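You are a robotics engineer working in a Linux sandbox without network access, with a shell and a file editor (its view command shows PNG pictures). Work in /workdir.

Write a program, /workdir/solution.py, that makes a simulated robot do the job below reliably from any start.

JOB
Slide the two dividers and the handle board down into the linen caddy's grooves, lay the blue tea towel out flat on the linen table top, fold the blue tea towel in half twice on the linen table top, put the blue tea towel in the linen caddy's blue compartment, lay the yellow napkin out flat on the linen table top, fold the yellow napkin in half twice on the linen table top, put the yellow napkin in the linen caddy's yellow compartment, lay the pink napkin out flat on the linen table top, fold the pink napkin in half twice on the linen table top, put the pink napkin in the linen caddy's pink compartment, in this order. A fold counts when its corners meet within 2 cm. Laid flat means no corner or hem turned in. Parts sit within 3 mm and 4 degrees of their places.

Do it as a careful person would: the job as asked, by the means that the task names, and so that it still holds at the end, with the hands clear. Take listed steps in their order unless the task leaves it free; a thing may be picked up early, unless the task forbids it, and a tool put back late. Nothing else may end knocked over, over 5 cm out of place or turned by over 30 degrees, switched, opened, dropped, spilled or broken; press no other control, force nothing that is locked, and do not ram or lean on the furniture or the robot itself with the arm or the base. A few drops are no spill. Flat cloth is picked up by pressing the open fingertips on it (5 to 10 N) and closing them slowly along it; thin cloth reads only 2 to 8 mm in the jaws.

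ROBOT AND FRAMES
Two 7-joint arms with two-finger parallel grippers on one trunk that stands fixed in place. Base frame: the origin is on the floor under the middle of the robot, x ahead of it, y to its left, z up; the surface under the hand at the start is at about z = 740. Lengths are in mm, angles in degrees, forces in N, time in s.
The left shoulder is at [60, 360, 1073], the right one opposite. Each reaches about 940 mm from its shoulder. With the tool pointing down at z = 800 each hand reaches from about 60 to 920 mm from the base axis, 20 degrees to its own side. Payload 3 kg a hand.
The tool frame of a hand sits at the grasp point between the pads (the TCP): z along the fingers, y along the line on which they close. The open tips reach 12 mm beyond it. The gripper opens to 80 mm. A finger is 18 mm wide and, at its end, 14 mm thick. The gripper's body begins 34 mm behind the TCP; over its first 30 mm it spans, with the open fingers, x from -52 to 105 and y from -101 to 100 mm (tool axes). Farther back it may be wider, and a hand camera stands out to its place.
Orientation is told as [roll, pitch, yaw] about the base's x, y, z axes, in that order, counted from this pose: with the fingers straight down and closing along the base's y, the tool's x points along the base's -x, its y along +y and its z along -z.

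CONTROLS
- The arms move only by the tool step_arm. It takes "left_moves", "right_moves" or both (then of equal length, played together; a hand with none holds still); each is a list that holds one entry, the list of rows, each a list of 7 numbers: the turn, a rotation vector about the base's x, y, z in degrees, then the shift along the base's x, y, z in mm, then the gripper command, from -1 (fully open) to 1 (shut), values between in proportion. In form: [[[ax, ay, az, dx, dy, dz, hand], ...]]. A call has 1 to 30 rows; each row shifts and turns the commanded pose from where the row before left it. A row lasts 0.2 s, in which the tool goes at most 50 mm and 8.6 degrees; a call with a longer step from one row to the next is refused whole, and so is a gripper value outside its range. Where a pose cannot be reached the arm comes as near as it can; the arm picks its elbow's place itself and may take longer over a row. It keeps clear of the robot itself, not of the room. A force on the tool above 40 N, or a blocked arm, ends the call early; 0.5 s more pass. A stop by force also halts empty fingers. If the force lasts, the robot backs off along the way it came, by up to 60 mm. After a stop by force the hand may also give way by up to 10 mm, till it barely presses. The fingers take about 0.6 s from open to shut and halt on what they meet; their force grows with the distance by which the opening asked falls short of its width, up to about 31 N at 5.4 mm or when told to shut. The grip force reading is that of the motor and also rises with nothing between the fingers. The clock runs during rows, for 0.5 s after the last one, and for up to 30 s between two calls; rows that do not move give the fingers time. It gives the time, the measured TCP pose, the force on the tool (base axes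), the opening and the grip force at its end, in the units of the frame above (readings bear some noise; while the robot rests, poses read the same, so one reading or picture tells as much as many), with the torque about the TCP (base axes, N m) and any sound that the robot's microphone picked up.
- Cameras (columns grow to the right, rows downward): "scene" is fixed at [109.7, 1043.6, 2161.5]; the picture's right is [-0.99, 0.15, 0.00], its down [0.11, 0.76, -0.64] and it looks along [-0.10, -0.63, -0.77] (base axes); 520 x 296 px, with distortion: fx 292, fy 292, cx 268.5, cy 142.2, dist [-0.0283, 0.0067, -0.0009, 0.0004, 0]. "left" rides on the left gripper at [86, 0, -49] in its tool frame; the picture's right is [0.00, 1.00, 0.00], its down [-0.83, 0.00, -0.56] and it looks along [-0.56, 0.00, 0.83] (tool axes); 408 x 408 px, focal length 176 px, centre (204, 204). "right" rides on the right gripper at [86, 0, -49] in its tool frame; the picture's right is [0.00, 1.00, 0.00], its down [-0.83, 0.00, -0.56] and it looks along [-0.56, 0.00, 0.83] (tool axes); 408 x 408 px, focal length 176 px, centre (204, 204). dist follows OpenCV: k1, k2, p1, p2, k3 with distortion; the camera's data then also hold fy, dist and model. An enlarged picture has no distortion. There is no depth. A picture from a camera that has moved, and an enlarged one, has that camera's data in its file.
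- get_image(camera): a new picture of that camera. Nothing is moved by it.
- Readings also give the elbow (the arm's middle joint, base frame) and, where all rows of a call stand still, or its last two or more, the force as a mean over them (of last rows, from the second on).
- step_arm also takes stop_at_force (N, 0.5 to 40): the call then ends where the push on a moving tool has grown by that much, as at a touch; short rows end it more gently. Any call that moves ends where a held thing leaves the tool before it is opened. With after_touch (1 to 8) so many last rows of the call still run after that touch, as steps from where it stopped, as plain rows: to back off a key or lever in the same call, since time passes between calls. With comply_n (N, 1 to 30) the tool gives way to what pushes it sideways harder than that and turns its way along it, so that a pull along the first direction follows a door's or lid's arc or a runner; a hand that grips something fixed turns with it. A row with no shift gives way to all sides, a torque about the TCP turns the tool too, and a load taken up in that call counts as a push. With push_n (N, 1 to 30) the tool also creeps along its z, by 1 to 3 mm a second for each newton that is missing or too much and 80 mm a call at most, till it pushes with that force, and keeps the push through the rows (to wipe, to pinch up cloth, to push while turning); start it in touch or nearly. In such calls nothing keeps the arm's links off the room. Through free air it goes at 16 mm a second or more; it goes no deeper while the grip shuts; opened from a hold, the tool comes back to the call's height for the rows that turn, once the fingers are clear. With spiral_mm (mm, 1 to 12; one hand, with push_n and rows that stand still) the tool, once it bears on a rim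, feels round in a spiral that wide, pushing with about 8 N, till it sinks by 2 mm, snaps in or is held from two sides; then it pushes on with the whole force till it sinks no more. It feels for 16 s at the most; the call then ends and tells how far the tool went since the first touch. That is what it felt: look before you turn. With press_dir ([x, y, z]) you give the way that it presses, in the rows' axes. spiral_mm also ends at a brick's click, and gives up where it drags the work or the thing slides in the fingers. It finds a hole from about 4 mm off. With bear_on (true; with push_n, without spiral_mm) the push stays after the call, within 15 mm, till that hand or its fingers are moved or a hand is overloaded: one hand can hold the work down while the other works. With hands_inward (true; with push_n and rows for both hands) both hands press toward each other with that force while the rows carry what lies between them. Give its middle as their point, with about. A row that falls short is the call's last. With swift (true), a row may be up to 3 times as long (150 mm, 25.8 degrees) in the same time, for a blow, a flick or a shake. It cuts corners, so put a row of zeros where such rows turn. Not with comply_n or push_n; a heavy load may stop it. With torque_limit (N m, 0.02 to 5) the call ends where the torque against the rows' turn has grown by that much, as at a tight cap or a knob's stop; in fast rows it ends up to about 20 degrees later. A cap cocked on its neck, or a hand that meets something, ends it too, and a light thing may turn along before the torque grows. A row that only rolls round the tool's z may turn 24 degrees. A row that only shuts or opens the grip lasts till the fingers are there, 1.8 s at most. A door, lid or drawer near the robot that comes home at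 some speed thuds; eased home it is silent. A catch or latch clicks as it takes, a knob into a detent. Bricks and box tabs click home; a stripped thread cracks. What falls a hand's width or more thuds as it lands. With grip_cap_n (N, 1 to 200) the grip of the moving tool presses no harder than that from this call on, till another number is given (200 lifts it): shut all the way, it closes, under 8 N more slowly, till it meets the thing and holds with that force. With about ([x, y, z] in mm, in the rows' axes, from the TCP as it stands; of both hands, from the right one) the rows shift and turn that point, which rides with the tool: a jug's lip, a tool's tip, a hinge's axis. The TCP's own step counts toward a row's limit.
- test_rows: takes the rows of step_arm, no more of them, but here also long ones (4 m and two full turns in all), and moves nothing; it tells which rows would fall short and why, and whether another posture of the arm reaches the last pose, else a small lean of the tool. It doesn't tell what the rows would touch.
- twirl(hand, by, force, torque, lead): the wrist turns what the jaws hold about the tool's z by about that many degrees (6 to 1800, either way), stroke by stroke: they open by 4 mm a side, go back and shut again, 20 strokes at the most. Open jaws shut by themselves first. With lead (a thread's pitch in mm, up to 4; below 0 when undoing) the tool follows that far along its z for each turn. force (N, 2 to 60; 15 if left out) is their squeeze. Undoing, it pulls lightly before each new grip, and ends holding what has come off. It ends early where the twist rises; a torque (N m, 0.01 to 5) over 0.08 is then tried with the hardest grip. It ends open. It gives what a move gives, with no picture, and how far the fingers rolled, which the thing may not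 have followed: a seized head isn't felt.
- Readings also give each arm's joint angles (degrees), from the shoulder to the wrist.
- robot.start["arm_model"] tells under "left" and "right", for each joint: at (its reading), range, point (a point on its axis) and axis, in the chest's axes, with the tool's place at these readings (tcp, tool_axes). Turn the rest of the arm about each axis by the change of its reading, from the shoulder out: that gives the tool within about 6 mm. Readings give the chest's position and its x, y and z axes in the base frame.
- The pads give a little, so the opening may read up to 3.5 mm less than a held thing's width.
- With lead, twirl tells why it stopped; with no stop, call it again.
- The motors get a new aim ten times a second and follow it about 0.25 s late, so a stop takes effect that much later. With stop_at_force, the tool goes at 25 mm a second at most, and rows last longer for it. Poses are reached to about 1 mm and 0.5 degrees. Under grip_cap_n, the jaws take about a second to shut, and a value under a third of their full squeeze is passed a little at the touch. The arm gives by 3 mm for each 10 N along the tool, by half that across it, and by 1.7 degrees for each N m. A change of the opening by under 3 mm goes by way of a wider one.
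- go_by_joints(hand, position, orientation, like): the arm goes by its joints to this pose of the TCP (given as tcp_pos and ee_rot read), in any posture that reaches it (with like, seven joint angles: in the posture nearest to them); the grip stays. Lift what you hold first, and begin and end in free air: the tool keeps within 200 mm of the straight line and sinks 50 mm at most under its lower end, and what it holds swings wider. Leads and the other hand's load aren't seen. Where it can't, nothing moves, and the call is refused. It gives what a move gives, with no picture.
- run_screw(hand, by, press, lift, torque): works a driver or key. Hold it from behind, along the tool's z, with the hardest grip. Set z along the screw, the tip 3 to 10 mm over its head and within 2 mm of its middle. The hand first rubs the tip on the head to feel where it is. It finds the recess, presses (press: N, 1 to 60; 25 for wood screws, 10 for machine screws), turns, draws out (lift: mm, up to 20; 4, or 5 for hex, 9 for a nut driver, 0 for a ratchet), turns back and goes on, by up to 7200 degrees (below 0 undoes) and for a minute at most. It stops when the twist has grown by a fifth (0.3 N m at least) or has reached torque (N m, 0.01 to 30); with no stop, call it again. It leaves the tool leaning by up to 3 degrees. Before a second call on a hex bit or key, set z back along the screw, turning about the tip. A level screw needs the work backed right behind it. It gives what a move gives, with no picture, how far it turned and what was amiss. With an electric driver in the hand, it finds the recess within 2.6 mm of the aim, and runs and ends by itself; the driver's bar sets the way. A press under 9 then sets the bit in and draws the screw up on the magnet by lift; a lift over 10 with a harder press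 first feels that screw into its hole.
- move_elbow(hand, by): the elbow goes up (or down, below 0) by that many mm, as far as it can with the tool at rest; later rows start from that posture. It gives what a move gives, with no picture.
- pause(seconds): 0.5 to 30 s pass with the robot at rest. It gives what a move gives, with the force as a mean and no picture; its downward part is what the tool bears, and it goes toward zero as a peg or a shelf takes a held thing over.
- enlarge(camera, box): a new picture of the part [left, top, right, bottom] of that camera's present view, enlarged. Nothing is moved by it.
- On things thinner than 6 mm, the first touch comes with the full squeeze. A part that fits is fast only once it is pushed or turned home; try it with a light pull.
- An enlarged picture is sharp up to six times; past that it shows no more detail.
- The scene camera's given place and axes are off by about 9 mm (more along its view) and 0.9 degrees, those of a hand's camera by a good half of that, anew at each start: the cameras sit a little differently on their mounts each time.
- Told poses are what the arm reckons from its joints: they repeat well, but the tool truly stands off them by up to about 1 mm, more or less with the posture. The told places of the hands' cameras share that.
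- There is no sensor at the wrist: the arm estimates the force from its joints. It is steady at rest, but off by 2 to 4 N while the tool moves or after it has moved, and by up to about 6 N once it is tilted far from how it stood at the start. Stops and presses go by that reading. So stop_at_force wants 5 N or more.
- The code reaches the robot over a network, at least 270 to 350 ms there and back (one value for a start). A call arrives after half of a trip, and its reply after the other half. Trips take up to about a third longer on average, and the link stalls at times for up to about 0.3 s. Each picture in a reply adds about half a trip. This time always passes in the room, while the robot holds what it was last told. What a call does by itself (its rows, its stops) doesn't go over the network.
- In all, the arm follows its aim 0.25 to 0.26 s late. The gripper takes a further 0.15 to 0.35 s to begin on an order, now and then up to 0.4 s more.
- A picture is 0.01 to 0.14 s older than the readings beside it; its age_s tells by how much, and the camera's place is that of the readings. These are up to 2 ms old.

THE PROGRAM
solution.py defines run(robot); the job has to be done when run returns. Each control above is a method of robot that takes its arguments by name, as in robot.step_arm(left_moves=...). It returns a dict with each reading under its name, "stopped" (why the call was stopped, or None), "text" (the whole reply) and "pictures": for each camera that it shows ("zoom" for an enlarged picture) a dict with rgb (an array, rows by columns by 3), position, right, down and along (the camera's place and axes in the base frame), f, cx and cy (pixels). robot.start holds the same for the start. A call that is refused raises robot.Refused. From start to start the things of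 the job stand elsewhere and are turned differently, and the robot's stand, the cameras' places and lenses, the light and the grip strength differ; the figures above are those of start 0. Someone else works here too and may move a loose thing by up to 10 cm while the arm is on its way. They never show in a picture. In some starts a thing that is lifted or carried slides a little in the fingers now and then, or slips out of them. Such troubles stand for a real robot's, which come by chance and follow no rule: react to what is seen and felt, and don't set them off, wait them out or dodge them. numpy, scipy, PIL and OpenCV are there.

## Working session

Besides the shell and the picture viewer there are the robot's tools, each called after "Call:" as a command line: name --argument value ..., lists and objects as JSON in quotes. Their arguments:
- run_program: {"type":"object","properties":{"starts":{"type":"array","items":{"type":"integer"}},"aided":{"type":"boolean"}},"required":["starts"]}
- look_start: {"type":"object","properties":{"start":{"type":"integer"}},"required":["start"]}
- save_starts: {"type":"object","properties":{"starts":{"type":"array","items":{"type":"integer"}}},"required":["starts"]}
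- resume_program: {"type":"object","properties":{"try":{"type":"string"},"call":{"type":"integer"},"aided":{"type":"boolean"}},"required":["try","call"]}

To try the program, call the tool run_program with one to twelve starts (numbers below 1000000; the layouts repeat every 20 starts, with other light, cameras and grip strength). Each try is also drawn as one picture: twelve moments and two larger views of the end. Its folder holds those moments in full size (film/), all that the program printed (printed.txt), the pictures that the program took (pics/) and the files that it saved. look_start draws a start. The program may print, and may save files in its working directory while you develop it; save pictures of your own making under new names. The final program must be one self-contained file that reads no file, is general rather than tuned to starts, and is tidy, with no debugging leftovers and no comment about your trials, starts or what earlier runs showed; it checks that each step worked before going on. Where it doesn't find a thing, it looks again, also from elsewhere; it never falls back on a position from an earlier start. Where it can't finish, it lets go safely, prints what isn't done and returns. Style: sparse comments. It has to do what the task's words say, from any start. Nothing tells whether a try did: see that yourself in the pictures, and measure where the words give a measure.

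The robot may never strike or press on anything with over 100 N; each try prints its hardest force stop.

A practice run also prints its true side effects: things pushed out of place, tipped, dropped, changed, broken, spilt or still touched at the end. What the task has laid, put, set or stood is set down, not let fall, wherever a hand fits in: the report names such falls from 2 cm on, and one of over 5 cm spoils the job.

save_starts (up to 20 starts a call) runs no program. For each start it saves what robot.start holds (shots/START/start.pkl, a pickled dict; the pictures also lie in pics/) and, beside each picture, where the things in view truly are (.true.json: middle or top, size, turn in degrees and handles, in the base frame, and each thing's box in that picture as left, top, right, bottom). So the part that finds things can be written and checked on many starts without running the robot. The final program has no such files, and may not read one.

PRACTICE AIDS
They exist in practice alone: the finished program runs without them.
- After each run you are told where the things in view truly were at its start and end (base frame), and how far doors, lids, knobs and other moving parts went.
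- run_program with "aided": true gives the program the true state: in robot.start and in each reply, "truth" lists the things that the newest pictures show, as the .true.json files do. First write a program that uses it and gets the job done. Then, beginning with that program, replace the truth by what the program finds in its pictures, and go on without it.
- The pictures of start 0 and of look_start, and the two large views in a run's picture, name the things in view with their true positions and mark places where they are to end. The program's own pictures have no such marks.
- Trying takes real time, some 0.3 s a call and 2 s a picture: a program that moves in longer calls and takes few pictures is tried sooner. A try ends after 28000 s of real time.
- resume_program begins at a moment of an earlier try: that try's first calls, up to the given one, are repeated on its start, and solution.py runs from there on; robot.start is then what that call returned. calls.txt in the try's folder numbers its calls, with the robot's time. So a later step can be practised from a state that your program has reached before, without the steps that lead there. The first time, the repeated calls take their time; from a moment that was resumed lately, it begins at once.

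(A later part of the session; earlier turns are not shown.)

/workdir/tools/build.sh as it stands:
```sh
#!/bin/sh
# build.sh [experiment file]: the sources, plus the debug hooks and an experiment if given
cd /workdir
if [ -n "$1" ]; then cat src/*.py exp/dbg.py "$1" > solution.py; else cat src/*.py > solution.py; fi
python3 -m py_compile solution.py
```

Call:
run_program --starts '[1000,1029,1041,1042,1043,1046,1053,1054,1065,1071]' --aided true

```text
start 1000: the program ran to its end; ended at 227 s after 93 calls; force stops 0; side effects: ln divider0 is still touched; picture: runs/076_start1000/film.png
truly, at the start (base frame, mm): caddy handle board middle [809.0, -18.0, 780.0], turned -91.0 degrees; white divider middle [733.0, -17.0, 765.0], turned -91.0 degrees; white divider middle [771.0, -17.0, 765.0], turned -91.0 degrees; blue tea towel middle [599.0, 7.0, 757.0], its own corners [[565.0, 61.0, 741.0], [482.0, -31.0, 741.0], [678.0, -35.0, 741.0], [622.0, 133.0, 741.0]], 40% lying open; linen table top top [724.0, -11.0, 740.0], turned -90.0 degrees; linen caddy's blue compartment top [676.0, -395.0, 748.0], turned -90.0 degrees; yellow napkin middle [493.0, 292.0, 757.0], its own corners [[410.0, 374.0, 744.0], [403.0, 260.0, 741.0], [506.0, 206.0, 741.0], [608.0, 329.0, 744.0]], 34% lying open; linen caddy's yellow compartment top [510.0, -395.0, 748.0], turned -90.0 degrees; pink napkin middle [718.0, 392.0, 756.0], its own corners [[726.0, 502.0, 741.0], [744.0, 440.0, 741.0], [769.0, 369.0, 751.0], [646.0, 418.0, 741.0]], 29% lying open; linen caddy's pink compartment top [842.0, -395.0, 748.0], turned -90.0 degrees; linen caddy middle [676.0, -395.0, 779.0], turned -90.0 degrees; slotted holder middle [771.0, -17.0, 748.0], turned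 -91.0 degrees
truly, at the end (base frame, mm): caddy handle board middle [808.0, -18.0, 780.0], turned -91.0 degrees; white divider middle [594.0, -389.0, 768.0], turned -91.0 degrees; white divider middle [770.0, -17.0, 765.0], turned -91.0 degrees; blue tea towel middle [599.0, 7.0, 757.0], its own corners [[565.0, 61.0, 741.0], [482.0, -31.0, 741.0], [677.0, -35.0, 741.0], [622.0, 133.0, 741.0]], 40% lying open; linen caddy's blue compartment top [676.0, -390.0, 748.0], turned -91.0 degrees; yellow napkin middle [493.0, 292.0, 757.0], its own corners [[410.0, 374.0, 744.0], [403.0, 260.0, 741.0], [506.0, 206.0, 741.0], [608.0, 329.0, 744.0]], 34% lying open; linen caddy's yellow compartment top [511.0, -388.0, 748.0], turned -91.0 degrees; pink napkin middle [718.0, 392.0, 756.0], its own corners [[726.0, 502.0, 741.0], [744.0, 440.0, 741.0], [769.0, 369.0, 751.0], [646.0, 418.0, 741.0]], 29% lying open; linen caddy's pink compartment top [842.0, -392.0, 748.0], turned -91.0 degrees; linen caddy middle [676.0, -390.0, 779.0], turned -91.0 degrees

start 1029: the program ran to its end; ended at 231 s after 97 calls; force stops 0; side effects: ln divider0 is still touched; picture: runs/076_start1029/film.png
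truly, at the start (base frame, mm): caddy handle board middle [671.0, 31.0, 780.0], turned -88.0 degrees; white divider middle [595.0, 29.0, 765.0], turned -88.0 degrees; white divider middle [633.0, 30.0, 765.0], turned -88.0 degrees; blue tea towel middle [450.0, 156.0, 756.0], its own corners [[415.0, 211.0, 741.0], [332.0, 119.0, 741.0], [528.0, 114.0, 741.0], [472.0, 283.0, 741.0]], 41% lying open; linen table top top [574.0, 139.0, 740.0], turned -90.0 degrees; linen caddy's blue compartment top [526.0, -245.0, 748.0], turned -90.0 degrees; yellow napkin middle [358.0, 530.0, 757.0], its own corners [[260.0, 586.0, 741.0], [297.0, 460.0, 741.0], [402.0, 467.0, 741.0], [465.0, 592.0, 746.0]], 32% lying open; linen caddy's yellow compartment top [360.0, -245.0, 748.0], turned -90.0 degrees; pink napkin middle [623.0, 498.0, 756.0], its own corners [[675.0, 605.0, 753.0], [643.0, 554.0, 741.0], [635.0, 372.0, 741.0], [568.0, 532.0, 741.0]], 29% lying open; linen caddy's pink compartment top [692.0, -245.0, 748.0], turned -90.0 degrees; slotted holder middle [633.0, 30.0, 748.0], turned -88.0 degrees; caddy leaflet middle [818.0, 200.0, 873.0], turned -90.0 degrees; linen caddy middle [526.0, -245.0, 779.0], turned -90.0 degrees
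truly, at the end (base frame, mm): caddy handle board middle [672.0, 31.0, 780.0], turned -88.0 degrees; white divider middle [446.0, -239.0, 785.0], turned -90.0 degrees; white divider middle [634.0, 30.0, 765.0], turned -88.0 degrees; blue tea towel middle [450.0, 156.0, 756.0], its own corners [[415.0, 211.0, 741.0], [332.0, 119.0, 741.0], [528.0, 114.0, 741.0], [472.0, 283.0, 741.0]], 41% lying open; linen caddy's blue compartment top [526.0, -238.0, 748.0], turned -91.0 degrees; linen caddy's yellow compartment top [360.0, -236.0, 748.0], turned -91.0 degrees; pink napkin middle [623.0, 498.0, 756.0], its own corners [[675.0, 605.0, 753.0], [643.0, 554.0, 741.0], [635.0, 372.0, 741.0], [568.0, 532.0, 741.0]], 29% lying open; linen caddy's pink compartment top [692.0, -241.0, 748.0], turned -91.0 degrees; linen caddy middle [526.0, -238.0, 779.0], turned -91.0 degrees; slotted holder middle [634.0, 30.0, 748.0], turned -88.0 degrees

start 1041: the program ran to its end; ended at 223 s after 94 calls; force stops 0; side effects: ln divider0 is still touched; picture: runs/076_start1041/film.png
truly, at the start (base frame, mm): caddy handle board middle [721.0, -40.0, 780.0], turned -77.0 degrees; white divider middle [646.0, -56.0, 765.0], turned -77.0 degrees; white divider middle [684.0, -48.0, 765.0], turned -77.0 degrees; blue tea towel middle [499.0, 57.0, 756.0], its own corners [[465.0, 111.0, 741.0], [382.0, 19.0, 741.0], [577.0, 15.0, 741.0], [522.0, 183.0, 741.0]], 40% lying open; linen table top top [624.0, 39.0, 740.0], turned -90.0 degrees; linen caddy's blue compartment top [576.0, -345.0, 748.0], turned -90.0 degrees; yellow napkin middle [414.0, 425.0, 755.0], its own corners [[342.0, 514.0, 741.0], [320.0, 363.0, 741.0], [446.0, 358.0, 744.0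], [522.0, 471.0, 743.0]], 36% lying open; linen caddy's yellow compartment top [410.0, -345.0, 748.0], turned -90.0 degrees; pink napkin middle [687.0, 336.0, 755.0], its own corners [[675.0, 449.0, 741.0], [702.0, 384.0, 741.0], [739.0, 240.0, 741.0], [637.0, 363.0, 741.0]], 31% lying open; linen caddy's pink compartment top [742.0, -345.0, 748.0], turned -90.0 degrees; slotted holder middle [684.0, -48.0, 748.0], turned -77.0 degrees; linen caddy middle [576.0, -345.0, 779.0], turned -90.0 degrees; caddy leaflet middle [868.0, 100.0, 873.0], turned -90.0 degrees
truly, at the end (base frame, mm): caddy handle board middle [721.0, -40.0, 780.0], turned -77.0 degrees; white divider middle [493.0, -342.0, 768.0], turned -90.0 degrees; white divider middle [684.0, -48.0, 765.0], turned -77.0 degrees; blue tea towel middle [499.0, 57.0, 756.0], its own corners [[465.0, 111.0, 741.0], [382.0, 19.0, 741.0], [577.0, 15.0, 741.0], [522.0, 183.0, 741.0]], 40% lying open; linen caddy's blue compartment top [575.0, -341.0, 748.0], turned -90.0 degrees; yellow napkin middle [414.0, 425.0, 755.0], its own corners [[342.0, 514.0, 741.0], [320.0, 363.0, 741.0], [446.0, 358.0, 744.0], [522.0, 471.0, 743.0]], 36% lying open; linen caddy's yellow compartment top [409.0, -340.0, 748.0], turned -90.0 degrees; pink napkin middle [687.0, 336.0, 755.0], its own corners [[675.0, 449.0, 741.0], [702.0, 384.0, 741.0], [739.0, 240.0, 741.0], [637.0, 363.0, 741.0]], 31% lying open; linen caddy's pink compartment top [741.0, -342.0, 748.0], turned -90.0 degrees; linen caddy middle [575.0, -341.0, 779.0], turned -90.0 degrees; slotted holder middle [684.0, -48.0, 748.0], turned -77.0 degrees

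start 1042: the program ran to its end; ended at 229 s after 102 calls; force stops 0; side effects: ln divider0 is still touched; picture: runs/076_start1042/film.png
truly, at the start (base frame, mm): caddy handle board middle [761.0, -163.0, 780.0], turned -87.0 degrees; white divider middle [685.0, -167.0, 765.0], turned -87.0 degrees; white divider middle [723.0, -165.0, 765.0], turned -87.0 degrees; blue tea towel middle [550.0, -43.0, 756.0], its own corners [[515.0, 11.0, 741.0], [432.0, -81.0, 741.0], [628.0, -85.0, 741.0], [572.0, 83.0, 741.0]], 40% lying open; linen table top top [674.0, -61.0, 740.0], turned -90.0 degrees; linen caddy's blue compartment top [626.0, -445.0, 748.0], turned -90.0 degrees; yellow napkin middle [472.0, 366.0, 758.0], its own corners [[394.0, 448.0, 756.0], [367.0, 343.0, 741.0], [467.0, 282.0, 742.0], [596.0, 399.0, 744.0]], 34% lying open; linen caddy's yellow compartment top [460.0, -445.0, 748.0], turned -90.0 degrees; pink napkin middle [706.0, 339.0, 756.0], its own corners [[730.0, 448.0, 741.0], [712.0, 367.0, 742.0], [751.0, 246.0, 742.0], [647.0, 366.0, 741.0]], 29% lying open; linen caddy's pink compartment top [792.0, -445.0, 748.0], turned -90.0 degrees; linen caddy middle [626.0, -445.0, 779.0], turned -90.0 degrees; slotted holder middle [723.0, -165.0, 748.0], turned -87.0 degrees
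truly, at the end (base frame, mm): caddy handle board middle [761.0, -163.0, 780.0], turned -87.0 degrees; white divider middle [542.0, -438.0, 768.0], turned -91.0 degrees; white divider middle [723.0, -165.0, 765.0], turned -87.0 degrees; blue tea towel middle [550.0, -43.0, 756.0], its own corners [[515.0, 11.0, 741.0], [432.0, -81.0, 741.0], [628.0, -85.0, 741.0], [572.0, 83.0, 741.0]], 40% lying open; linen table top top [674.0, -61.0, 740.0], turned -90.0 degrees; linen caddy's blue compartment top [625.0, -439.0, 748.0], turned -91.0 degrees; yellow napkin middle [472.0, 366.0, 758.0], its own corners [[394.0, 448.0, 756.0], [367.0, 343.0, 741.0], [467.0, 282.0, 742.0], [596.0, 399.0, 744.0]], 34% lying open; linen caddy's yellow compartment top [459.0, -436.0, 748.0], turned -91.0 degrees; pink napkin middle [706.0, 339.0, 756.0], its own corners [[730.0, 448.0, 741.0], [712.0, 367.0, 742.0], [751.0, 246.0, 742.0], [647.0, 366.0, 741.0]], 29% lying open; linen caddy's pink compartment top [791.0, -441.0, 748.0], turned -91.0 degrees; linen caddy middle [625.0, -439.0, 779.0], turned -91.0 degrees; slotted holder middle [723.0, -165.0, 748.0], turned -87.0 degrees

start 1043: the program ran to its end; ended at 225 s after 102 calls; force stops 0; side effects: ln divider0 is still touched; picture: runs/076_start1043/film.png
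truly, at the start (base frame, mm): caddy handle board middle [770.0, -61.0, 780.0], turned -94.0 degrees; white divider middle [694.0, -56.0, 765.0], turned -94.0 degrees; white divider middle [732.0, -59.0, 765.0], turned -94.0 degrees; blue tea towel middle [550.0, 6.0, 756.0], its own corners [[515.0, 61.0, 741.0], [432.0, -31.0, 741.0], [628.0, -36.0, 741.0], [572.0, 133.0, 741.0]], 41% lying open; linen table top top [674.0, -11.0, 740.0], turned -90.0 degrees; linen caddy's blue compartment top [626.0, -395.0, 748.0], turned -90.0 degrees; yellow napkin middle [451.0, 342.0, 759.0], its own corners [[358.0, 393.0, 742.0], [382.0, 285.0, 741.0], [484.0, 239.0, 741.0], [574.0, 392.0, 742.0]], 36% lying open; linen caddy's yellow compartment top [460.0, -395.0, 748.0], turned -90.0 degrees; pink napkin middle [727.0, 359.0, 756.0], its own corners [[712.0, 458.0, 741.0], [735.0, 400.0, 741.0], [737.0, 332.0, 780.0], [658.0, 409.0, 741.0]], 30% lying open; linen caddy's pink compartment top [792.0, -395.0, 748.0], turned -90.0 degrees; linen caddy middle [626.0, -395.0, 779.0], turned -90.0 degrees; slotted holder middle [732.0, -59.0, 748.0], turned -94.0 degrees
truly, at the end (base frame, mm): caddy handle board middle [770.0, -61.0, 780.0], turned -94.0 degrees; white divider middle [547.0, -389.0, 786.0], turned -90.0 degrees; white divider middle [732.0, -59.0, 765.0], turned -94.0 degrees; blue tea towel middle [550.0, 6.0, 756.0], its own corners [[515.0, 61.0, 741.0], [432.0, -31.0, 741.0], [628.0, -36.0, 741.0], [572.0, 133.0, 741.0]], 41% lying open; linen table top top [674.0, -11.0, 740.0], turned -90.0 degrees; linen caddy's blue compartment top [626.0, -394.0, 748.0], turned -90.0 degrees; yellow napkin middle [451.0, 342.0, 759.0], its own corners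 [[358.0, 393.0, 742.0], [382.0, 285.0, 741.0], [484.0, 239.0, 741.0], [574.0, 392.0, 742.0]], 36% lying open; linen caddy's yellow compartment top [460.0, -394.0, 748.0], turned -90.0 degrees; pink napkin middle [727.0, 359.0, 756.0], its own corners [[712.0, 458.0, 741.0], [735.0, 400.0, 741.0], [737.0, 332.0, 780.0], [658.0, 409.0, 741.0]], 30% lying open; linen caddy's pink compartment top [792.0, -395.0, 748.0], turned -90.0 degrees; linen caddy middle [626.0, -394.0, 779.0], turned -90.0 degrees; slotted holder middle [732.0, -59.0, 748.0], turned -94.0 degrees

start 1046: the program ran to its end; ended at 226 s after 92 calls; force stops 0; side effects: ln divider0 is still touched; picture: runs/076_start1046/film.png
truly, at the start (base frame, mm): caddy handle board middle [770.0, -196.0, 780.0], turned -98.0 degrees; white divider middle [695.0, -185.0, 765.0], turned -98.0 degrees; white divider middle [732.0, -190.0, 765.0], turned -98.0 degrees; blue tea towel middle [550.0, -94.0, 756.0], its own corners [[515.0, -39.0, 741.0], [432.0, -131.0, 741.0], [628.0, -136.0, 741.0], [572.0, 33.0, 741.0]], 41% lying open; linen table top top [674.0, -111.0, 740.0], turned -90.0 degrees; linen caddy's blue compartment top [626.0, -495.0, 748.0], turned -90.0 degrees; yellow napkin middle [457.0, 201.0, 758.0], its own corners [[363.0, 270.0, 763.0], [369.0, 144.0, 741.0], [491.0, 135.0, 744.0], [544.0, 285.0, 742.0]], 34% lying open; linen caddy's yellow compartment top [460.0, -495.0, 748.0], turned -90.0 degrees; pink napkin middle [725.0, 250.0, 757.0], its own corners [[764.0, 358.0, 743.0], [742.0, 293.0, 741.0], [707.0, 106.0, 741.0], [652.0, 273.0, 741.0]], 33% lying open; linen caddy's pink compartment top [792.0, -495.0, 748.0], turned -90.0 degrees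; linen caddy middle [626.0, -495.0, 779.0], turned -90.0 degrees; slotted holder middle [732.0, -190.0, 748.0], turned -98.0 degrees
truly, at the end (base frame, mm): caddy handle board middle [770.0, -196.0, 780.0], turned -98.0 degrees; white divider middle [547.0, -486.0, 768.0], turned -91.0 degrees; white divider middle [732.0, -190.0, 765.0], turned -98.0 degrees; blue tea towel middle [550.0, -94.0, 756.0], its own corners [[515.0, -39.0, 741.0], [432.0, -131.0, 741.0], [628.0, -136.0, 741.0], [572.0, 33.0, 741.0]], 41% lying open; linen table top top [674.0, -111.0, 740.0], turned -90.0 degrees; linen caddy's blue compartment top [629.0, -487.0, 748.0], turned -91.0 degrees; yellow napkin middle [457.0, 201.0, 758.0], its own corners [[363.0, 270.0, 763.0], [369.0, 144.0, 741.0], [491.0, 135.0, 744.0], [544.0, 285.0, 742.0]], 34% lying open; linen caddy's yellow compartment top [463.0, -483.0, 748.0], turned -91.0 degrees; pink napkin middle [725.0, 250.0, 757.0], its own corners [[764.0, 358.0, 743.0], [742.0, 293.0, 741.0], [707.0, 106.0, 741.0], [652.0, 273.0, 741.0]], 33% lying open; linen caddy's pink compartment top [795.0, -490.0, 748.0], turned -91.0 degrees; linen caddy middle [629.0, -487.0, 779.0], turned -91.0 degrees; slotted holder middle [732.0, -190.0, 748.0], turned -98.0 degrees

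start 1053: the program ran to its end; ended at 231 s after 94 calls; force stops 0; side effects: ln divider0 is still touched; picture: runs/076_start1053/film.png
truly, at the start (base frame, mm): caddy handle board middle [785.0, 74.0, 780.0], turned -90.0 degrees; white divider middle [709.0, 74.0, 765.0], turned -90.0 degrees; white divider middle [747.0, 74.0, 765.0], turned -90.0 degrees; blue tea towel middle [550.0, 156.0, 756.0], its own corners [[515.0, 211.0, 741.0], [432.0, 119.0, 741.0], [628.0, 114.0, 741.0], [572.0, 283.0, 741.0]], 41% lying open; linen table top top [674.0, 139.0, 740.0], turned -90.0 degrees; linen caddy's blue compartment top [626.0, -245.0, 748.0], turned -90.0 degrees; yellow napkin middle [474.0, 441.0, 760.0], its own corners [[392.0, 515.0, 744.0], [398.0, 393.0, 741.0], [482.0, 357.0, 741.0], [597.0, 485.0, 743.0]], 33% lying open; linen caddy's yellow compartment top [460.0, -245.0, 748.0], turned -90.0 degrees; pink napkin middle [727.0, 468.0, 753.0], its own corners [[732.0, 581.0, 741.0], [745.0, 518.0, 741.0], [721.0, 311.0, 741.0], [661.0, 522.0, 741.0]], 43% lying open; linen caddy's pink compartment top [792.0, -245.0, 748.0], turned -90.0 degrees
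truly, at the end (base frame, mm): caddy handle board middle [785.0, 74.0, 780.0], turned -90.0 degrees; white divider middle [549.0, -235.0, 785.0], turned -91.0 degrees; white divider middle [747.0, 74.0, 765.0], turned -90.0 degrees; blue tea towel middle [550.0, 156.0, 756.0], its own corners [[515.0, 211.0, 741.0], [432.0, 119.0, 741.0], [628.0, 114.0, 741.0], [572.0, 283.0, 741.0]], 41% lying open; linen caddy's blue compartment top [627.0, -240.0, 748.0], turned -91.0 degrees; yellow napkin middle [474.0, 441.0, 760.0], its own corners [[392.0, 515.0, 744.0], [398.0, 393.0, 741.0], [482.0, 357.0, 741.0], [597.0, 485.0, 743.0]], 33% lying open; linen caddy's yellow compartment top [461.0, -239.0, 748.0], turned -91.0 degrees; pink napkin middle [727.0, 468.0, 753.0], its own corners [[732.0, 581.0, 741.0], [745.0, 518.0, 741.0], [721.0, 311.0, 741.0], [661.0, 522.0, 741.0]], 43% lying open; linen caddy's pink compartment top [793.0, -242.0, 748.0], turned -91.0 degrees; linen caddy middle [627.0, -240.0, 779.0], turned -91.0 degrees; slotted holder middle [747.0, 74.0, 748.0], turned -90.0 degrees

start 1054: the program ran to its end; ended at 230 s after 95 calls; force stops 0; side effects: ln divider0 is still touched; picture: runs/076_start1054/film.png
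truly, at the start (base frame, mm): caddy handle board middle [813.0, -46.0, 780.0], turned -87.0 degrees; white divider middle [737.0, -49.0, 765.0], turned -87.0 degrees; white divider middle [775.0, -47.0, 765.0], turned -87.0 degrees; blue tea towel middle [599.0, 7.0, 757.0], its own corners [[565.0, 61.0, 741.0], [482.0, -31.0, 741.0], [678.0, -35.0, 741.0], [622.0, 133.0, 741.0]], 40% lying open; linen table top top [724.0, -11.0, 740.0], turned -90.0 degrees; linen caddy's blue compartment top [676.0, -395.0, 748.0], turned -90.0 degrees; yellow napkin middle [533.0, 414.0, 759.0], its own corners [[440.0, 476.0, 745.0], [435.0, 376.0, 741.0], [562.0, 351.0, 746.0], [641.0, 475.0, 745.0]], 32% lying open; linen caddy's yellow compartment top [510.0, -395.0, 748.0], turned -90.0 degrees; pink napkin middle [795.0, 352.0, 757.0], its own corners [[804.0, 477.0, 757.0], [815.0, 410.0, 741.0], [822.0, 231.0, 748.0], [733.0, 353.0, 742.0]], 34% lying open; linen caddy's pink compartment top [842.0, -395.0, 748.0], turned -90.0 degrees; linen caddy middle [676.0, -395.0, 779.0], turned -90.0 degrees; slotted holder middle [775.0, -47.0, 748.0], turned -87.0 degrees
truly, at the end (base frame, mm): caddy handle board middle [813.0, -46.0, 780.0], turned -87.0 degrees; white divider middle [593.0, -383.0, 785.0], turned -91.0 degrees; white divider middle [775.0, -47.0, 765.0], turned -87.0 degrees; blue tea towel middle [599.0, 7.0, 757.0], its own corners [[565.0, 61.0, 741.0], [482.0, -31.0, 741.0], [678.0, -35.0, 741.0], [622.0, 133.0, 741.0]], 40% lying open; linen caddy's blue compartment top [675.0, -389.0, 748.0], turned -91.0 degrees; linen caddy's yellow compartment top [509.0, -387.0, 748.0], turned -91.0 degrees; linen caddy's pink compartment top [841.0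, -391.0, 748.0], turned -91.0 degrees; linen caddy middle [675.0, -389.0, 779.0], turned -91.0 degrees; slotted holder middle [775.0, -47.0, 748.0], turned -87.0 degrees

start 1065: the program ran to its end; ended at 231 s after 95 calls; force stops 0; side effects: ln divider0 is still touched; picture: runs/076_start1065/film.png
truly, at the start (base frame, mm): caddy handle board middle [824.0, -4.0, 780.0], turned -82.0 degrees; white divider middle [749.0, -14.0, 765.0], turned -82.0 degrees; white divider middle [786.0, -9.0, 765.0], turned -82.0 degrees; blue tea towel middle [600.0, 107.0, 756.0], its own corners [[565.0, 161.0, 741.0], [482.0, 69.0, 741.0], [678.0, 65.0, 741.0], [622.0, 233.0, 741.0]], 41% lying open; linen table top top [724.0, 89.0, 740.0], turned -90.0 degrees; linen caddy's blue compartment top [676.0, -295.0, 748.0], turned -90.0 degrees; yellow napkin middle [511.0, 472.0, 757.0], its own corners [[441.0, 556.0, 744.0], [425.0, 431.0, 741.0], [553.0, 402.0, 741.0], [628.0, 495.0, 741.0]], 29% lying open; linen caddy's yellow compartment top [510.0, -295.0, 748.0], turned -90.0 degrees; pink napkin middle [764.0, 453.0, 756.0], its own corners [[762.0, 580.0, 741.0], [782.0, 491.0, 741.0], [805.0, 321.0, 741.0], [705.0, 458.0, 744.0]], 39% lying open; linen caddy's pink compartment top [842.0, -295.0, 748.0], turned -90.0 degrees
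truly, at the end (base frame, mm): caddy handle board middle [824.0, -4.0, 780.0], turned -82.0 degrees; white divider middle [590.0, -286.0, 768.0], turned -91.0 degrees; white divider middle [786.0, -9.0, 765.0], turned -82.0 degrees; blue tea towel middle [600.0, 107.0, 756.0], its own corners [[565.0, 161.0, 741.0], [482.0, 69.0, 741.0], [678.0, 65.0, 741.0], [622.0, 233.0, 741.0]], 41% lying open; linen table top top [724.0, 89.0, 740.0], turned -90.0 degrees; linen caddy's blue compartment top [673.0, -287.0, 748.0], turned -91.0 degrees; yellow napkin middle [511.0, 472.0, 757.0], its own corners [[441.0, 556.0, 744.0], [425.0, 431.0, 741.0], [553.0, 402.0, 741.0], [628.0, 495.0, 741.0]], 29% lying open; linen caddy's yellow compartment top [507.0, -284.0, 748.0], turned -91.0 degrees; pink napkin middle [764.0, 453.0, 756.0], its own corners [[762.0, 580.0, 741.0], [782.0, 491.0, 741.0], [805.0, 321.0, 741.0], [705.0, 458.0, 744.0]], 39% lying open; linen caddy's pink compartment top [839.0, -290.0, 748.0], turned -91.0 degrees; linen caddy middle [673.0, -287.0, 779.0], turned -91.0 degrees; slotted holder middle [786.0, -9.0, 748.0], turned -82.0 degrees

start 1071: the program ran to its end; ended at 242 s after 102 calls; force stops 0; side effects: ln divider0 is still touched; picture: runs/076_start1071/film.png
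truly, at the start (base frame, mm): caddy handle board middle [824.0, -168.0, 780.0], turned -83.0 degrees; white divider middle [748.0, -177.0, 765.0], turned -83.0 degrees; white divider middle [786.0, -172.0, 765.0], turned -83.0 degrees; blue tea towel middle [600.0, -44.0, 756.0], its own corners [[565.0, 11.0, 741.0], [482.0, -81.0, 741.0], [678.0, -86.0, 741.0], [622.0, 83.0, 741.0]], 41% lying open; linen table top top [724.0, -61.0, 740.0], turned -90.0 degrees; linen caddy's blue compartment top [676.0, -445.0, 748.0], turned -90.0 degrees; yellow napkin middle [511.0, 347.0, 758.0], its own corners [[436.0, 432.0, 747.0], [405.0, 340.0, 741.0], [504.0, 261.0, 741.0], [631.0, 394.0, 745.0]], 38% lying open; linen caddy's yellow compartment top [510.0, -445.0, 748.0], turned -90.0 degrees; pink napkin middle [791.0, 322.0, 755.0], its own corners [[774.0, 420.0, 741.0], [798.0, 353.0, 741.0], [842.0, 283.0, 746.0], [744.0, 318.0, 741.0]], 27% lying open; linen caddy's pink compartment top [842.0, -445.0, 748.0], turned -90.0 degrees; linen caddy middle [676.0, -445.0, 779.0], turned -90.0 degrees
truly, at the end (base frame, mm): caddy handle board middle [824.0, -168.0, 780.0], turned -83.0 degrees; white divider middle [592.0, -442.0, 768.0], turned -90.0 degrees; white divider middle [786.0, -172.0, 765.0], turned -83.0 degrees; blue tea towel middle [599.0, -43.0, 755.0], its own corners [[565.0, 11.0, 741.0], [482.0, -81.0, 741.0], [679.0, -86.0, 741.0], [622.0, 83.0, 741.0]], 41% lying open; linen caddy's blue compartment top [675.0, -442.0, 748.0], turned -90.0 degrees; yellow napkin middle [511.0, 347.0, 758.0], its own corners [[436.0, 432.0, 747.0], [405.0, 340.0, 741.0], [504.0, 261.0, 741.0], [631.0, 394.0, 745.0]], 38% lying open; linen caddy's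 yellow compartment top [509.0, -441.0, 748.0], turned -90.0 degrees; linen caddy's pink compartment top [841.0, -443.0, 748.0], turned -90.0 degrees; linen caddy middle [675.0, -442.0, 779.0], turned -90.0 degrees; slotted holder middle [786.0, -172.0, 748.0], turned -83.0 degrees
```

```bash
cd /workdir; cp final_C.py solution.py; for d in runs/076_start*; do echo "== $d"; cut -c1-150 $d/log.txt | grep -v 'hold \|mount\|FORCED\|layout\|END\|wedged False'; done
```

```text
== runs/076_start1000
[  57   30] find [733. -22. 765.  88.   0.   0.]
[  97   52]  aim near divider along -0.7 across 0.9 yaw 0.0 tilt 1 caddy err [-0.2 -1.6 -0.7] grip [-44.6   0.  -18.6   0.   -1.7   0.3]
[ 157   83] IN (0, 0) 5.2 z 8 [ 1.5 -1.1  0.8]
[ 209  103]  aim near divider along 0.8 across 0.3 yaw -0.9 tilt 0 caddy err [-0.4 -1.9 -1.1] grip [-46.8  -0.8 -10.    0.3  -1.3  -0.7]
[ 262  130] IN (0, 0) 5.8 z 7 [ 0.2 -2.1  0.5]
[ 309  150]  aim near divider along 0.1 across -0.8 yaw -0.5 tilt 1 caddy err [-0.3 -1.7 -1. ] grip [-46.2  -0.7 -10.    0.3  -1.5  -0.6]
[ 359  179] IN (-1.5, 0) 5.8 z 8 [-0.3 -0.8 -0.6]
[ 411  200]  aim near divider along 1.2 across -1.6 yaw 0.7 tilt 1 caddy err [-0.  -1.7 -0.4] grip [-46.    0.1  -9.9  -0.1  -0.8  -0.2]
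[ 468  227] IN (-0.5, -2) 5.5 z 8 [-0.6  1.5 -0.1]
[ 468  227] FAILED too long
== runs/076_start1029
[  71   35] find [595.  32. 765. -88.   0.   0.]
[ 109   56]  aim near divider along -0.1 across 1.4 yaw 0.7 tilt 1 caddy err [0.9 2.6 0.6] grip [-45.6   2.2 -19.   -0.2  -2.2   1.6]
[ 171   87] NOT IN (0, 0) 5.2 z 19 [-2.4  0.5  2. ]
[ 225  108]  aim near divider along -1.7 across -1.3 yaw -0.0 tilt 0 caddy err [0.9 2.5 0.5] grip [-46.    0.1  -9.9   0.2  -0.8  -0. ]
[ 296  138] IN (0, 0) 5.7 z 8 [-2.5  0.9  1.4]
[ 351  159]  aim near divider along -3.5 across -0.2 yaw -0.4 tilt 1 caddy err [0.5 2.5 0.2] grip [-44.9   0.2  -9.9   0.3  -0.9  -0. ]
[ 402  186] NOT IN (-1.5, 0) 5.5 z 18 [-0.6  2.  -1.1]
[ 455  206]  aim near divider along -2.8 across -2.9 yaw 0.1 tilt 0 caddy err [1.5 3.  0.1] grip [-44.8   0.2  -9.9   0.2  -1.8  -0. ]
[ 510  231] NOT IN (-0.5, -2) 5.7 z 30 [-2.   1.8  1.4]
[ 510  231] FAILED too long
== runs/076_start1041
[  45   25] REACH right (row 6: the arm is stretched; short by 16.0 mm and 2.0 degrees) [670.3, -118.8, 1090.5]
[  54   28] find [647. -53. 765. 102.   0.   0.]
[  89   49]  aim near divider along 1.4 across 1.1 yaw -0.3 tilt 0 caddy err [ 0.1 -1.5 -0.9] grip [-45.7   0.4 -19.1  -0.6  -0.5   0.2]
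[ 151   80] IN (0, 0) 5.5 z 8 [1.2 2.4 0.8]
[ 202  101]  aim near divider along 1.0 across 2.0 yaw -0.1 tilt 1 caddy err [ 0.4 -1.3 -0.9] grip [-46.7   1.9 -10.   -0.7  -0.7   0.1]
[ 252  126] NOT IN (0, 0) 5.5 z 31 [-1.2  3.2  4.7]
[ 302  146]  aim near divider along 0.1 across 2.1 yaw 0.4 tilt 0 caddy err [-0.1 -0.7 -0.4] grip [-46.7   2.3 -10.   -0.7   0.1  -0.1]
[ 352  175] NOT IN (-1.5, 0) 5.5 z 18 [-0.3  5.2  0.5]
[ 400  196]  aim near divider along 0.2 across 0.6 yaw 0.0 tilt 0 caddy err [-0.3 -1.2 -1.1] grip [-45.7   2.  -10.   -0.6  -0.2  -0.1]
[ 458  223] IN (-0.5, -2) 5.5 z 8 [0.9 2.6 1.1]
[ 458  223] FAILED too long
== runs/076_start1042
[  57   30] find [ 686. -170.  765.  -87.    0.    0.]
[  90   50] STOP stopped in row 12 (right hand): the held thing left the tool; the commanded pose is now th ['right_moves'] 
[  90   50] NOT IN (0, 0) 0.0 z 75 [ 1.  -0.2 -0.4]
[ 111   60] find [ 621. -286.  795.  -88.  -15.  -10.]
[ 111   60] rescue near divider [ 621. -286.  795.  -88.  -15.  -10.]
[ 189   98]  aim near divider along -0.1 across 0.8 yaw -0.6 tilt 0 caddy err [-0.4 -1.2 -0.4] grip [-46.1   1.2 -10.   -0.1  -1.5  -0.3]
[ 242  124] IN (0, 0) 5.6 z 8 [0.7 2.6 1.1]
[ 296  145]  aim near divider along -1.1 across 0.8 yaw -0.7 tilt 0 caddy err [-0.6 -1.7 -0.6] grip [-44.8   1.1 -10.   -0.1  -1.6  -0.4]
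[ 354  176] IN (-1.5, 0) 5.6 z 8 [ 2.4  0.3 -0.4]
[ 405  197]  aim near divider along 0.5 across -0.3 yaw 0.6 tilt 0 caddy err [-1.3 -0.8  0.3] grip [-46.2   1.1 -10.    0.   -1.8  -0.3]
[ 476  228] IN (-0.5, -2) 5.6 z 8 [0.4 1.8 0.4]
[ 476  228] FAILED too long
== runs/076_start1043
[  59   28] find [693. -56. 765.  86.   0.   0.]
[  93   48]  aim near divider along 0.5 across -0.2 yaw 0.0 tilt 1 caddy err [-0.9  1.  -0.3] grip [-45.6  -0.5 -19.5  -0.2  -2.    0.6]
[ 145   78] NOT IN (0, 0) 5.5 z 18 [-0.2  2.   0.2]
[ 194   98]  aim near divider along -0.4 across -1.5 yaw -0.5 tilt 0 caddy err [-1.7  1.3 -0.1] grip [-46.   -2.8 -10.    0.1  -1.2  -0.7]
[ 259  128] NOT IN (0, 0) 5.5 z 18 [-0.2  0.9  0.3]
[ 305  147]  aim near divider along -1.4 across -2.7 yaw -0.8 tilt 0 caddy err [-0.8  0.8 -0.2] grip [-46.2  -2.9 -10.    0.1  -1.4  -0.7]
[ 362  175] NOT IN (-1.5, 0) 5.5 z 18 [-0.4  2.1 -0.9]
[ 405  195]  aim near divider along -1.3 across -5.2 yaw -0.0 tilt 1 caddy err [-0.9  1.7  0.2] grip [-45.3  -2.8 -10.    0.   -1.2  -0.5]
[ 468  225] NOT IN (-0.5, -2) 5.5 z 20 [-0.5  5.2 -0.1]
[ 468  225] FAILED too long
== runs/076_start1046
[  65   31] find [ 695. -184.  765.   82.    0.    0.]
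[ 101   52]  aim near divider along -0.7 across 0.4 yaw 0.1 tilt 1 caddy err [ 0.4  1.7 -0. ] grip [-45.1   0.4 -19.   -0.2  -0.4  -0.5]
[ 151   80] IN (0, 0) 5.1 z 12 [ 0.4  1.  -0.3]
[ 201  101]  aim near divider along -0.7 across -1.2 yaw 0.1 tilt 0 caddy err [ 0.1  1.4 -0.3] grip [-45.7  -1.  -10.   -0.2  -0.9  -0.1]
[ 273  132] IN (0, 0) 5.5 z 8 [-1.4  0.7  1.4]
[ 325  154]  aim near divider along -2.1 across -0.6 yaw 1.2 tilt 0 caddy err [0.  2.2 0.4] grip [-46.6  -0.7 -10.   -0.2  -0.8  -0.1]
[ 379  179] NOT IN (-1.5, 0) 5.5 z 18 [ 0.1  3.5 -0.1]
[ 427  200]  aim near divider along -0.7 across -3.2 yaw 0.2 tilt 0 caddy err [-0.2  1.6  0.2] grip [-45.2  -0.9 -10.   -0.2  -0.5  -0.1]
[ 481  226] IN (-0.5, -2) 5.5 z 8 [-2.4  1.5  0.6]
[ 481  226] FAILED too long
== runs/076_start1053
[  51   31] REACH right (row 1: joint 4 at its end (1 is at the shoulder); short by 11.0 mm and 3.0 degrees) [692.4, -103.8, 1097.6]
[  51   31]  unwind right [16.2, 66.7, 19.3, 6.3, -4.1, 125.8, 21.2]
[  67   39] find [711.  74. 765.  91.   0.   0.]
[ 104   60]  aim near divider along 0.3 across 0.4 yaw -0.2 tilt 0 caddy err [1.5 0.6 0.2] grip [-44.8   1.1 -18.6   0.4  -0.3  -1.1]
[ 168   90] IN (0, 0) 5.2 z 8 [-0.3 -1.8  0.2]
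[ 217  111]  aim near divider along 1.1 across -1.3 yaw 0.4 tilt 0 caddy err [ 1.5  0.3 -0. ] grip [-45.8  -0.4 -10.    0.5  -0.3  -0.3]
[ 269  137] IN (0, 0) 5.6 z 8 [0.  1.  0.4]
[ 318  158]  aim near divider along -0.9 across -1.4 yaw -1.0 tilt 0 caddy err [ 1.4  1.  -0.2] grip [-46.2  -0.  -10.    0.6  -0.3  -0.4]
[ 364  184] IN (-1.5, 0) 5.6 z 9 [-0.3  1.4 -0.4]
[ 414  204]  aim near divider along 1.9 across -4.1 yaw 0.5 tilt 0 caddy err [1.6 0.3 0.7] grip [-45.2  -0.4 -10.    0.6  -0.7  -0.3]
[ 473  230] NOT IN (-0.5, -2) 5.6 z 18 [-1.4  0.5  0. ]
[ 473  230] FAILED too long
== runs/076_start1054
[  69   30] find [737. -50. 765. -88.   0.   0.]
[ 110   52]  aim near divider along -0.2 across -0.4 yaw 0.0 tilt 1 caddy err [-0.8  0.2 -0.3] grip [-45.5  -1.  -19.1  -0.1  -2.6   0.3]
[ 162   79] IN (0, 0) 5.3 z 8 [-0.5  0.   0.8]
[ 217  100]  aim near divider along -2.0 across 0.7 yaw -0.7 tilt 0 caddy err [-0.9 -0.6 -0.5] grip [-45.7   0.  -10.   -0.   -3.1  -0.2]
[ 287  130] IN (0, 0) 5.5 z 8 [ 1.  -1.5  0.3]
[ 340  152]  aim near divider along -3.8 across 1.0 yaw 0.1 tilt 0 caddy err [-0.5  0.6 -0. ] grip [-46.3  -0.  -10.   -0.1  -2.6  -0.3]
[ 402  182] NOT IN (-1.5, 0) 5.5 z 18 [ 0.  -0.5  1.3]
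[ 459  203]  aim near divider along -1.3 across -1.8 yaw -0.1 tilt 0 caddy err [-0.2  0.4 -0. ] grip [-45.1   0.1 -10.   -0.1  -2.5  -0.2]
[ 519  230] NOT IN (-0.5, -2) 5.5 z 18 [2.7 0.8 0.3]
[ 519  230] FAILED too long
== runs/076_start1065
[  67   32] find [746. -13. 765. -83.   0.   0.]
[ 106   54]  aim near divider along -1.2 across 1.2 yaw 0.5 tilt 0 caddy err [-1.4  0.1 -0.2] grip [-45.2  -0.2 -18.9  -0.2  -0.1   0.7]
[ 161   82] IN (0, 0) 5.0 z 8 [ 0.3 -1.1  1.1]
[ 215  103]  aim near divider along -0.9 across 3.9 yaw 0.4 tilt 0 caddy err [-1.7 -0.5 -0.6] grip [-45.5   2.  -10.   -0.5  -0.3   0. ]
[ 276  132] NOT IN (0, 0) 5.6 z 21 [ 1.8 -0.6 -2.1]
[ 328  153]  aim near divider along -1.5 across 3.2 yaw 0.1 tilt 1 caddy err [-1.8  0.1  0.1] grip [-46.2   1.6 -10.   -0.5  -0.4   0. ]
[ 385  182] NOT IN (-1.5, 0) 5.6 z 18 [-0.1 -1.7  1.2]
[ 437  202]  aim near divider along -0.8 across 1.2 yaw 0.4 tilt 0 caddy err [-1.9  0.3  0.1] grip [-46.8   1.7 -10.   -0.5  -0.3   0. ]
[ 500  231] IN (-0.5, -2) 5.6 z 8 [-0.1 -1.9  1.4]
[ 500  231] FAILED too long
== runs/076_start1071
[  67   31] find [ 748. -176.  765.   97.    0.    0.]
[ 102   52]  aim near divider along 0.2 across -0.4 yaw 0.1 tilt 1 caddy err [ 0.4 -0.3  0.2] grip [-45.9   0.4 -19.2   0.3   0.8   0.4]
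[ 151   78] IN (0, 0) 5.0 z 8 [ 0.9 -0.4 -0.2]
[ 172   86] STOP stopped in row 14 (right hand): the held thing left the tool; the commanded pose is now th ['right_moves'] 
[ 191   94] find [ 524. -211.  748.   27.   -1.  -78.]
[ 191   94] rescue near divider [ 524. -211.  748.   27.   -1.  -78.]
[ 324  158]  aim near divider along 1.1 across 0.9 yaw 0.1 tilt 180 caddy err [ 0.2 -0.2 -0. ] grip [-45.9   1.6 -10.    0.   -0.1  -0.1]
[ 387  189] IN (0, 0) 5.5 z 8 [1.5 0.2 0.7]
[ 442  211]  aim near divider along 1.2 across 0.5 yaw 0.2 tilt 179 caddy err [ 0.6 -0.7 -0.1] grip [-46.9   1.5 -10.    0.   -0.7  -0.1]
[ 509  241] IN (-1.5, 0) 5.5 z 8 [-0.6  0.6 -0.2]
[ 509  241] FAILED too long
```

```bash
cd /workdir; sed -i 's/^NUDGES = .*/NUDGES = ((0, 0), (0, 0), (0.5, -2), (0.5, 2), (0, 0), (2.5, 0), (-1.5, 0), (1, -3.5), (1, 3.5))/' src/c2_boards.py; tools/build.sh; diff final_C.py solution.py; echo ---; diff final_B.py solution.py | grep -c '^[<>]'; grep -n "TIME_LIMIT =\|open(\|pickle\|truth\|imwrite\|log(\|print(\|^import\|^from\|^def run" solution.py; python3 -c "
import solution; print(solution.run, solution.NUDGES, solution.TIME_LIMIT)"; python3 -m pyflakes solution.py 2>&1 | head; grep -n '#' solution.py; wc -l solution.py
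```

```text
665c665
< NUDGES = ((0, 0), (0, 0), (-1.5, 0), (-0.5, -2), (2.5, 0), (0, 0), (0, 2), (-3, 0), (4.5, 0))
---
> NUDGES = ((0, 0), (0, 0), (0.5, -2), (0.5, 2), (0, 0), (2.5, 0), (-1.5, 0), (1, -3.5), (1, 3.5))
---
46
2:from collections import namedtuple
3:from itertools import cycle, islice, product
5:import cv2
6:import numpy as np
7:from scipy.optimize import least_squares
8:from scipy.spatial.transform import Rotation
291:    logs = np.log(cv2.GaussianBlur(rgb.astype(np.float32), (0, 0), blur) + 4)
719:    now, then = (np.log(cv2.GaussianBlur(rgb.astype(np.float32), (0, 0), 0.9) + 8) for rgb in (view.rgb, earlier))
1255:TIME_LIMIT = 6000.0
1907:        light = np.log(sample(light, view.pixel(raised(placed(vec(*corner, packet.facing), grid), TABLE + 6))) + 8)
1996:def run(robot):
2011:        print(f'Stopped: {reason}. Not done: {"; ".join(to_do)}.')
<function run at 0x7f1e31b52f20> ((0, 0), (0, 0), (0.5, -2), (0.5, 2), (0, 0), (2.5, 0), (-1.5, 0), (1, -3.5), (1, 3.5)) 6000.0
python3.13: No module named pyflakes
22:# A way point: position, (roll, pitch, yaw) and opening; None keeps the last value.
485:# Each compartment's place along the caddy, and its patch's tint against the caddy's green.
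487:# The gripper's body, back, camera and wrist: their span in the tool's x, half width and end in z.
664:# How far the aim is shifted along and across a board in one attempt after another.
667:# A board's pose is its middle, WAIST above its foot, then its heading, pitch and roll.
833:        # The leaflet's pale panels resemble upright boards, so the strip at its foot is searched last.
1252:# One hand takes a hem this far from its middle, towards the loose corners, which would otherwise splay.
1550:            # A shortfall is a hem turned in at one end, which only opens if the fingers keep off it.
1623:        # Held near its middle, the cloth must not be let hang out as far, or it slides off the table.
1891:        # What is missing between the edge and the far hem is in the jaws, and falls forwards when they open.
1914:        # A packet held off its middle hangs askew unless the hand is tilted against that.
2012 solution.py
```

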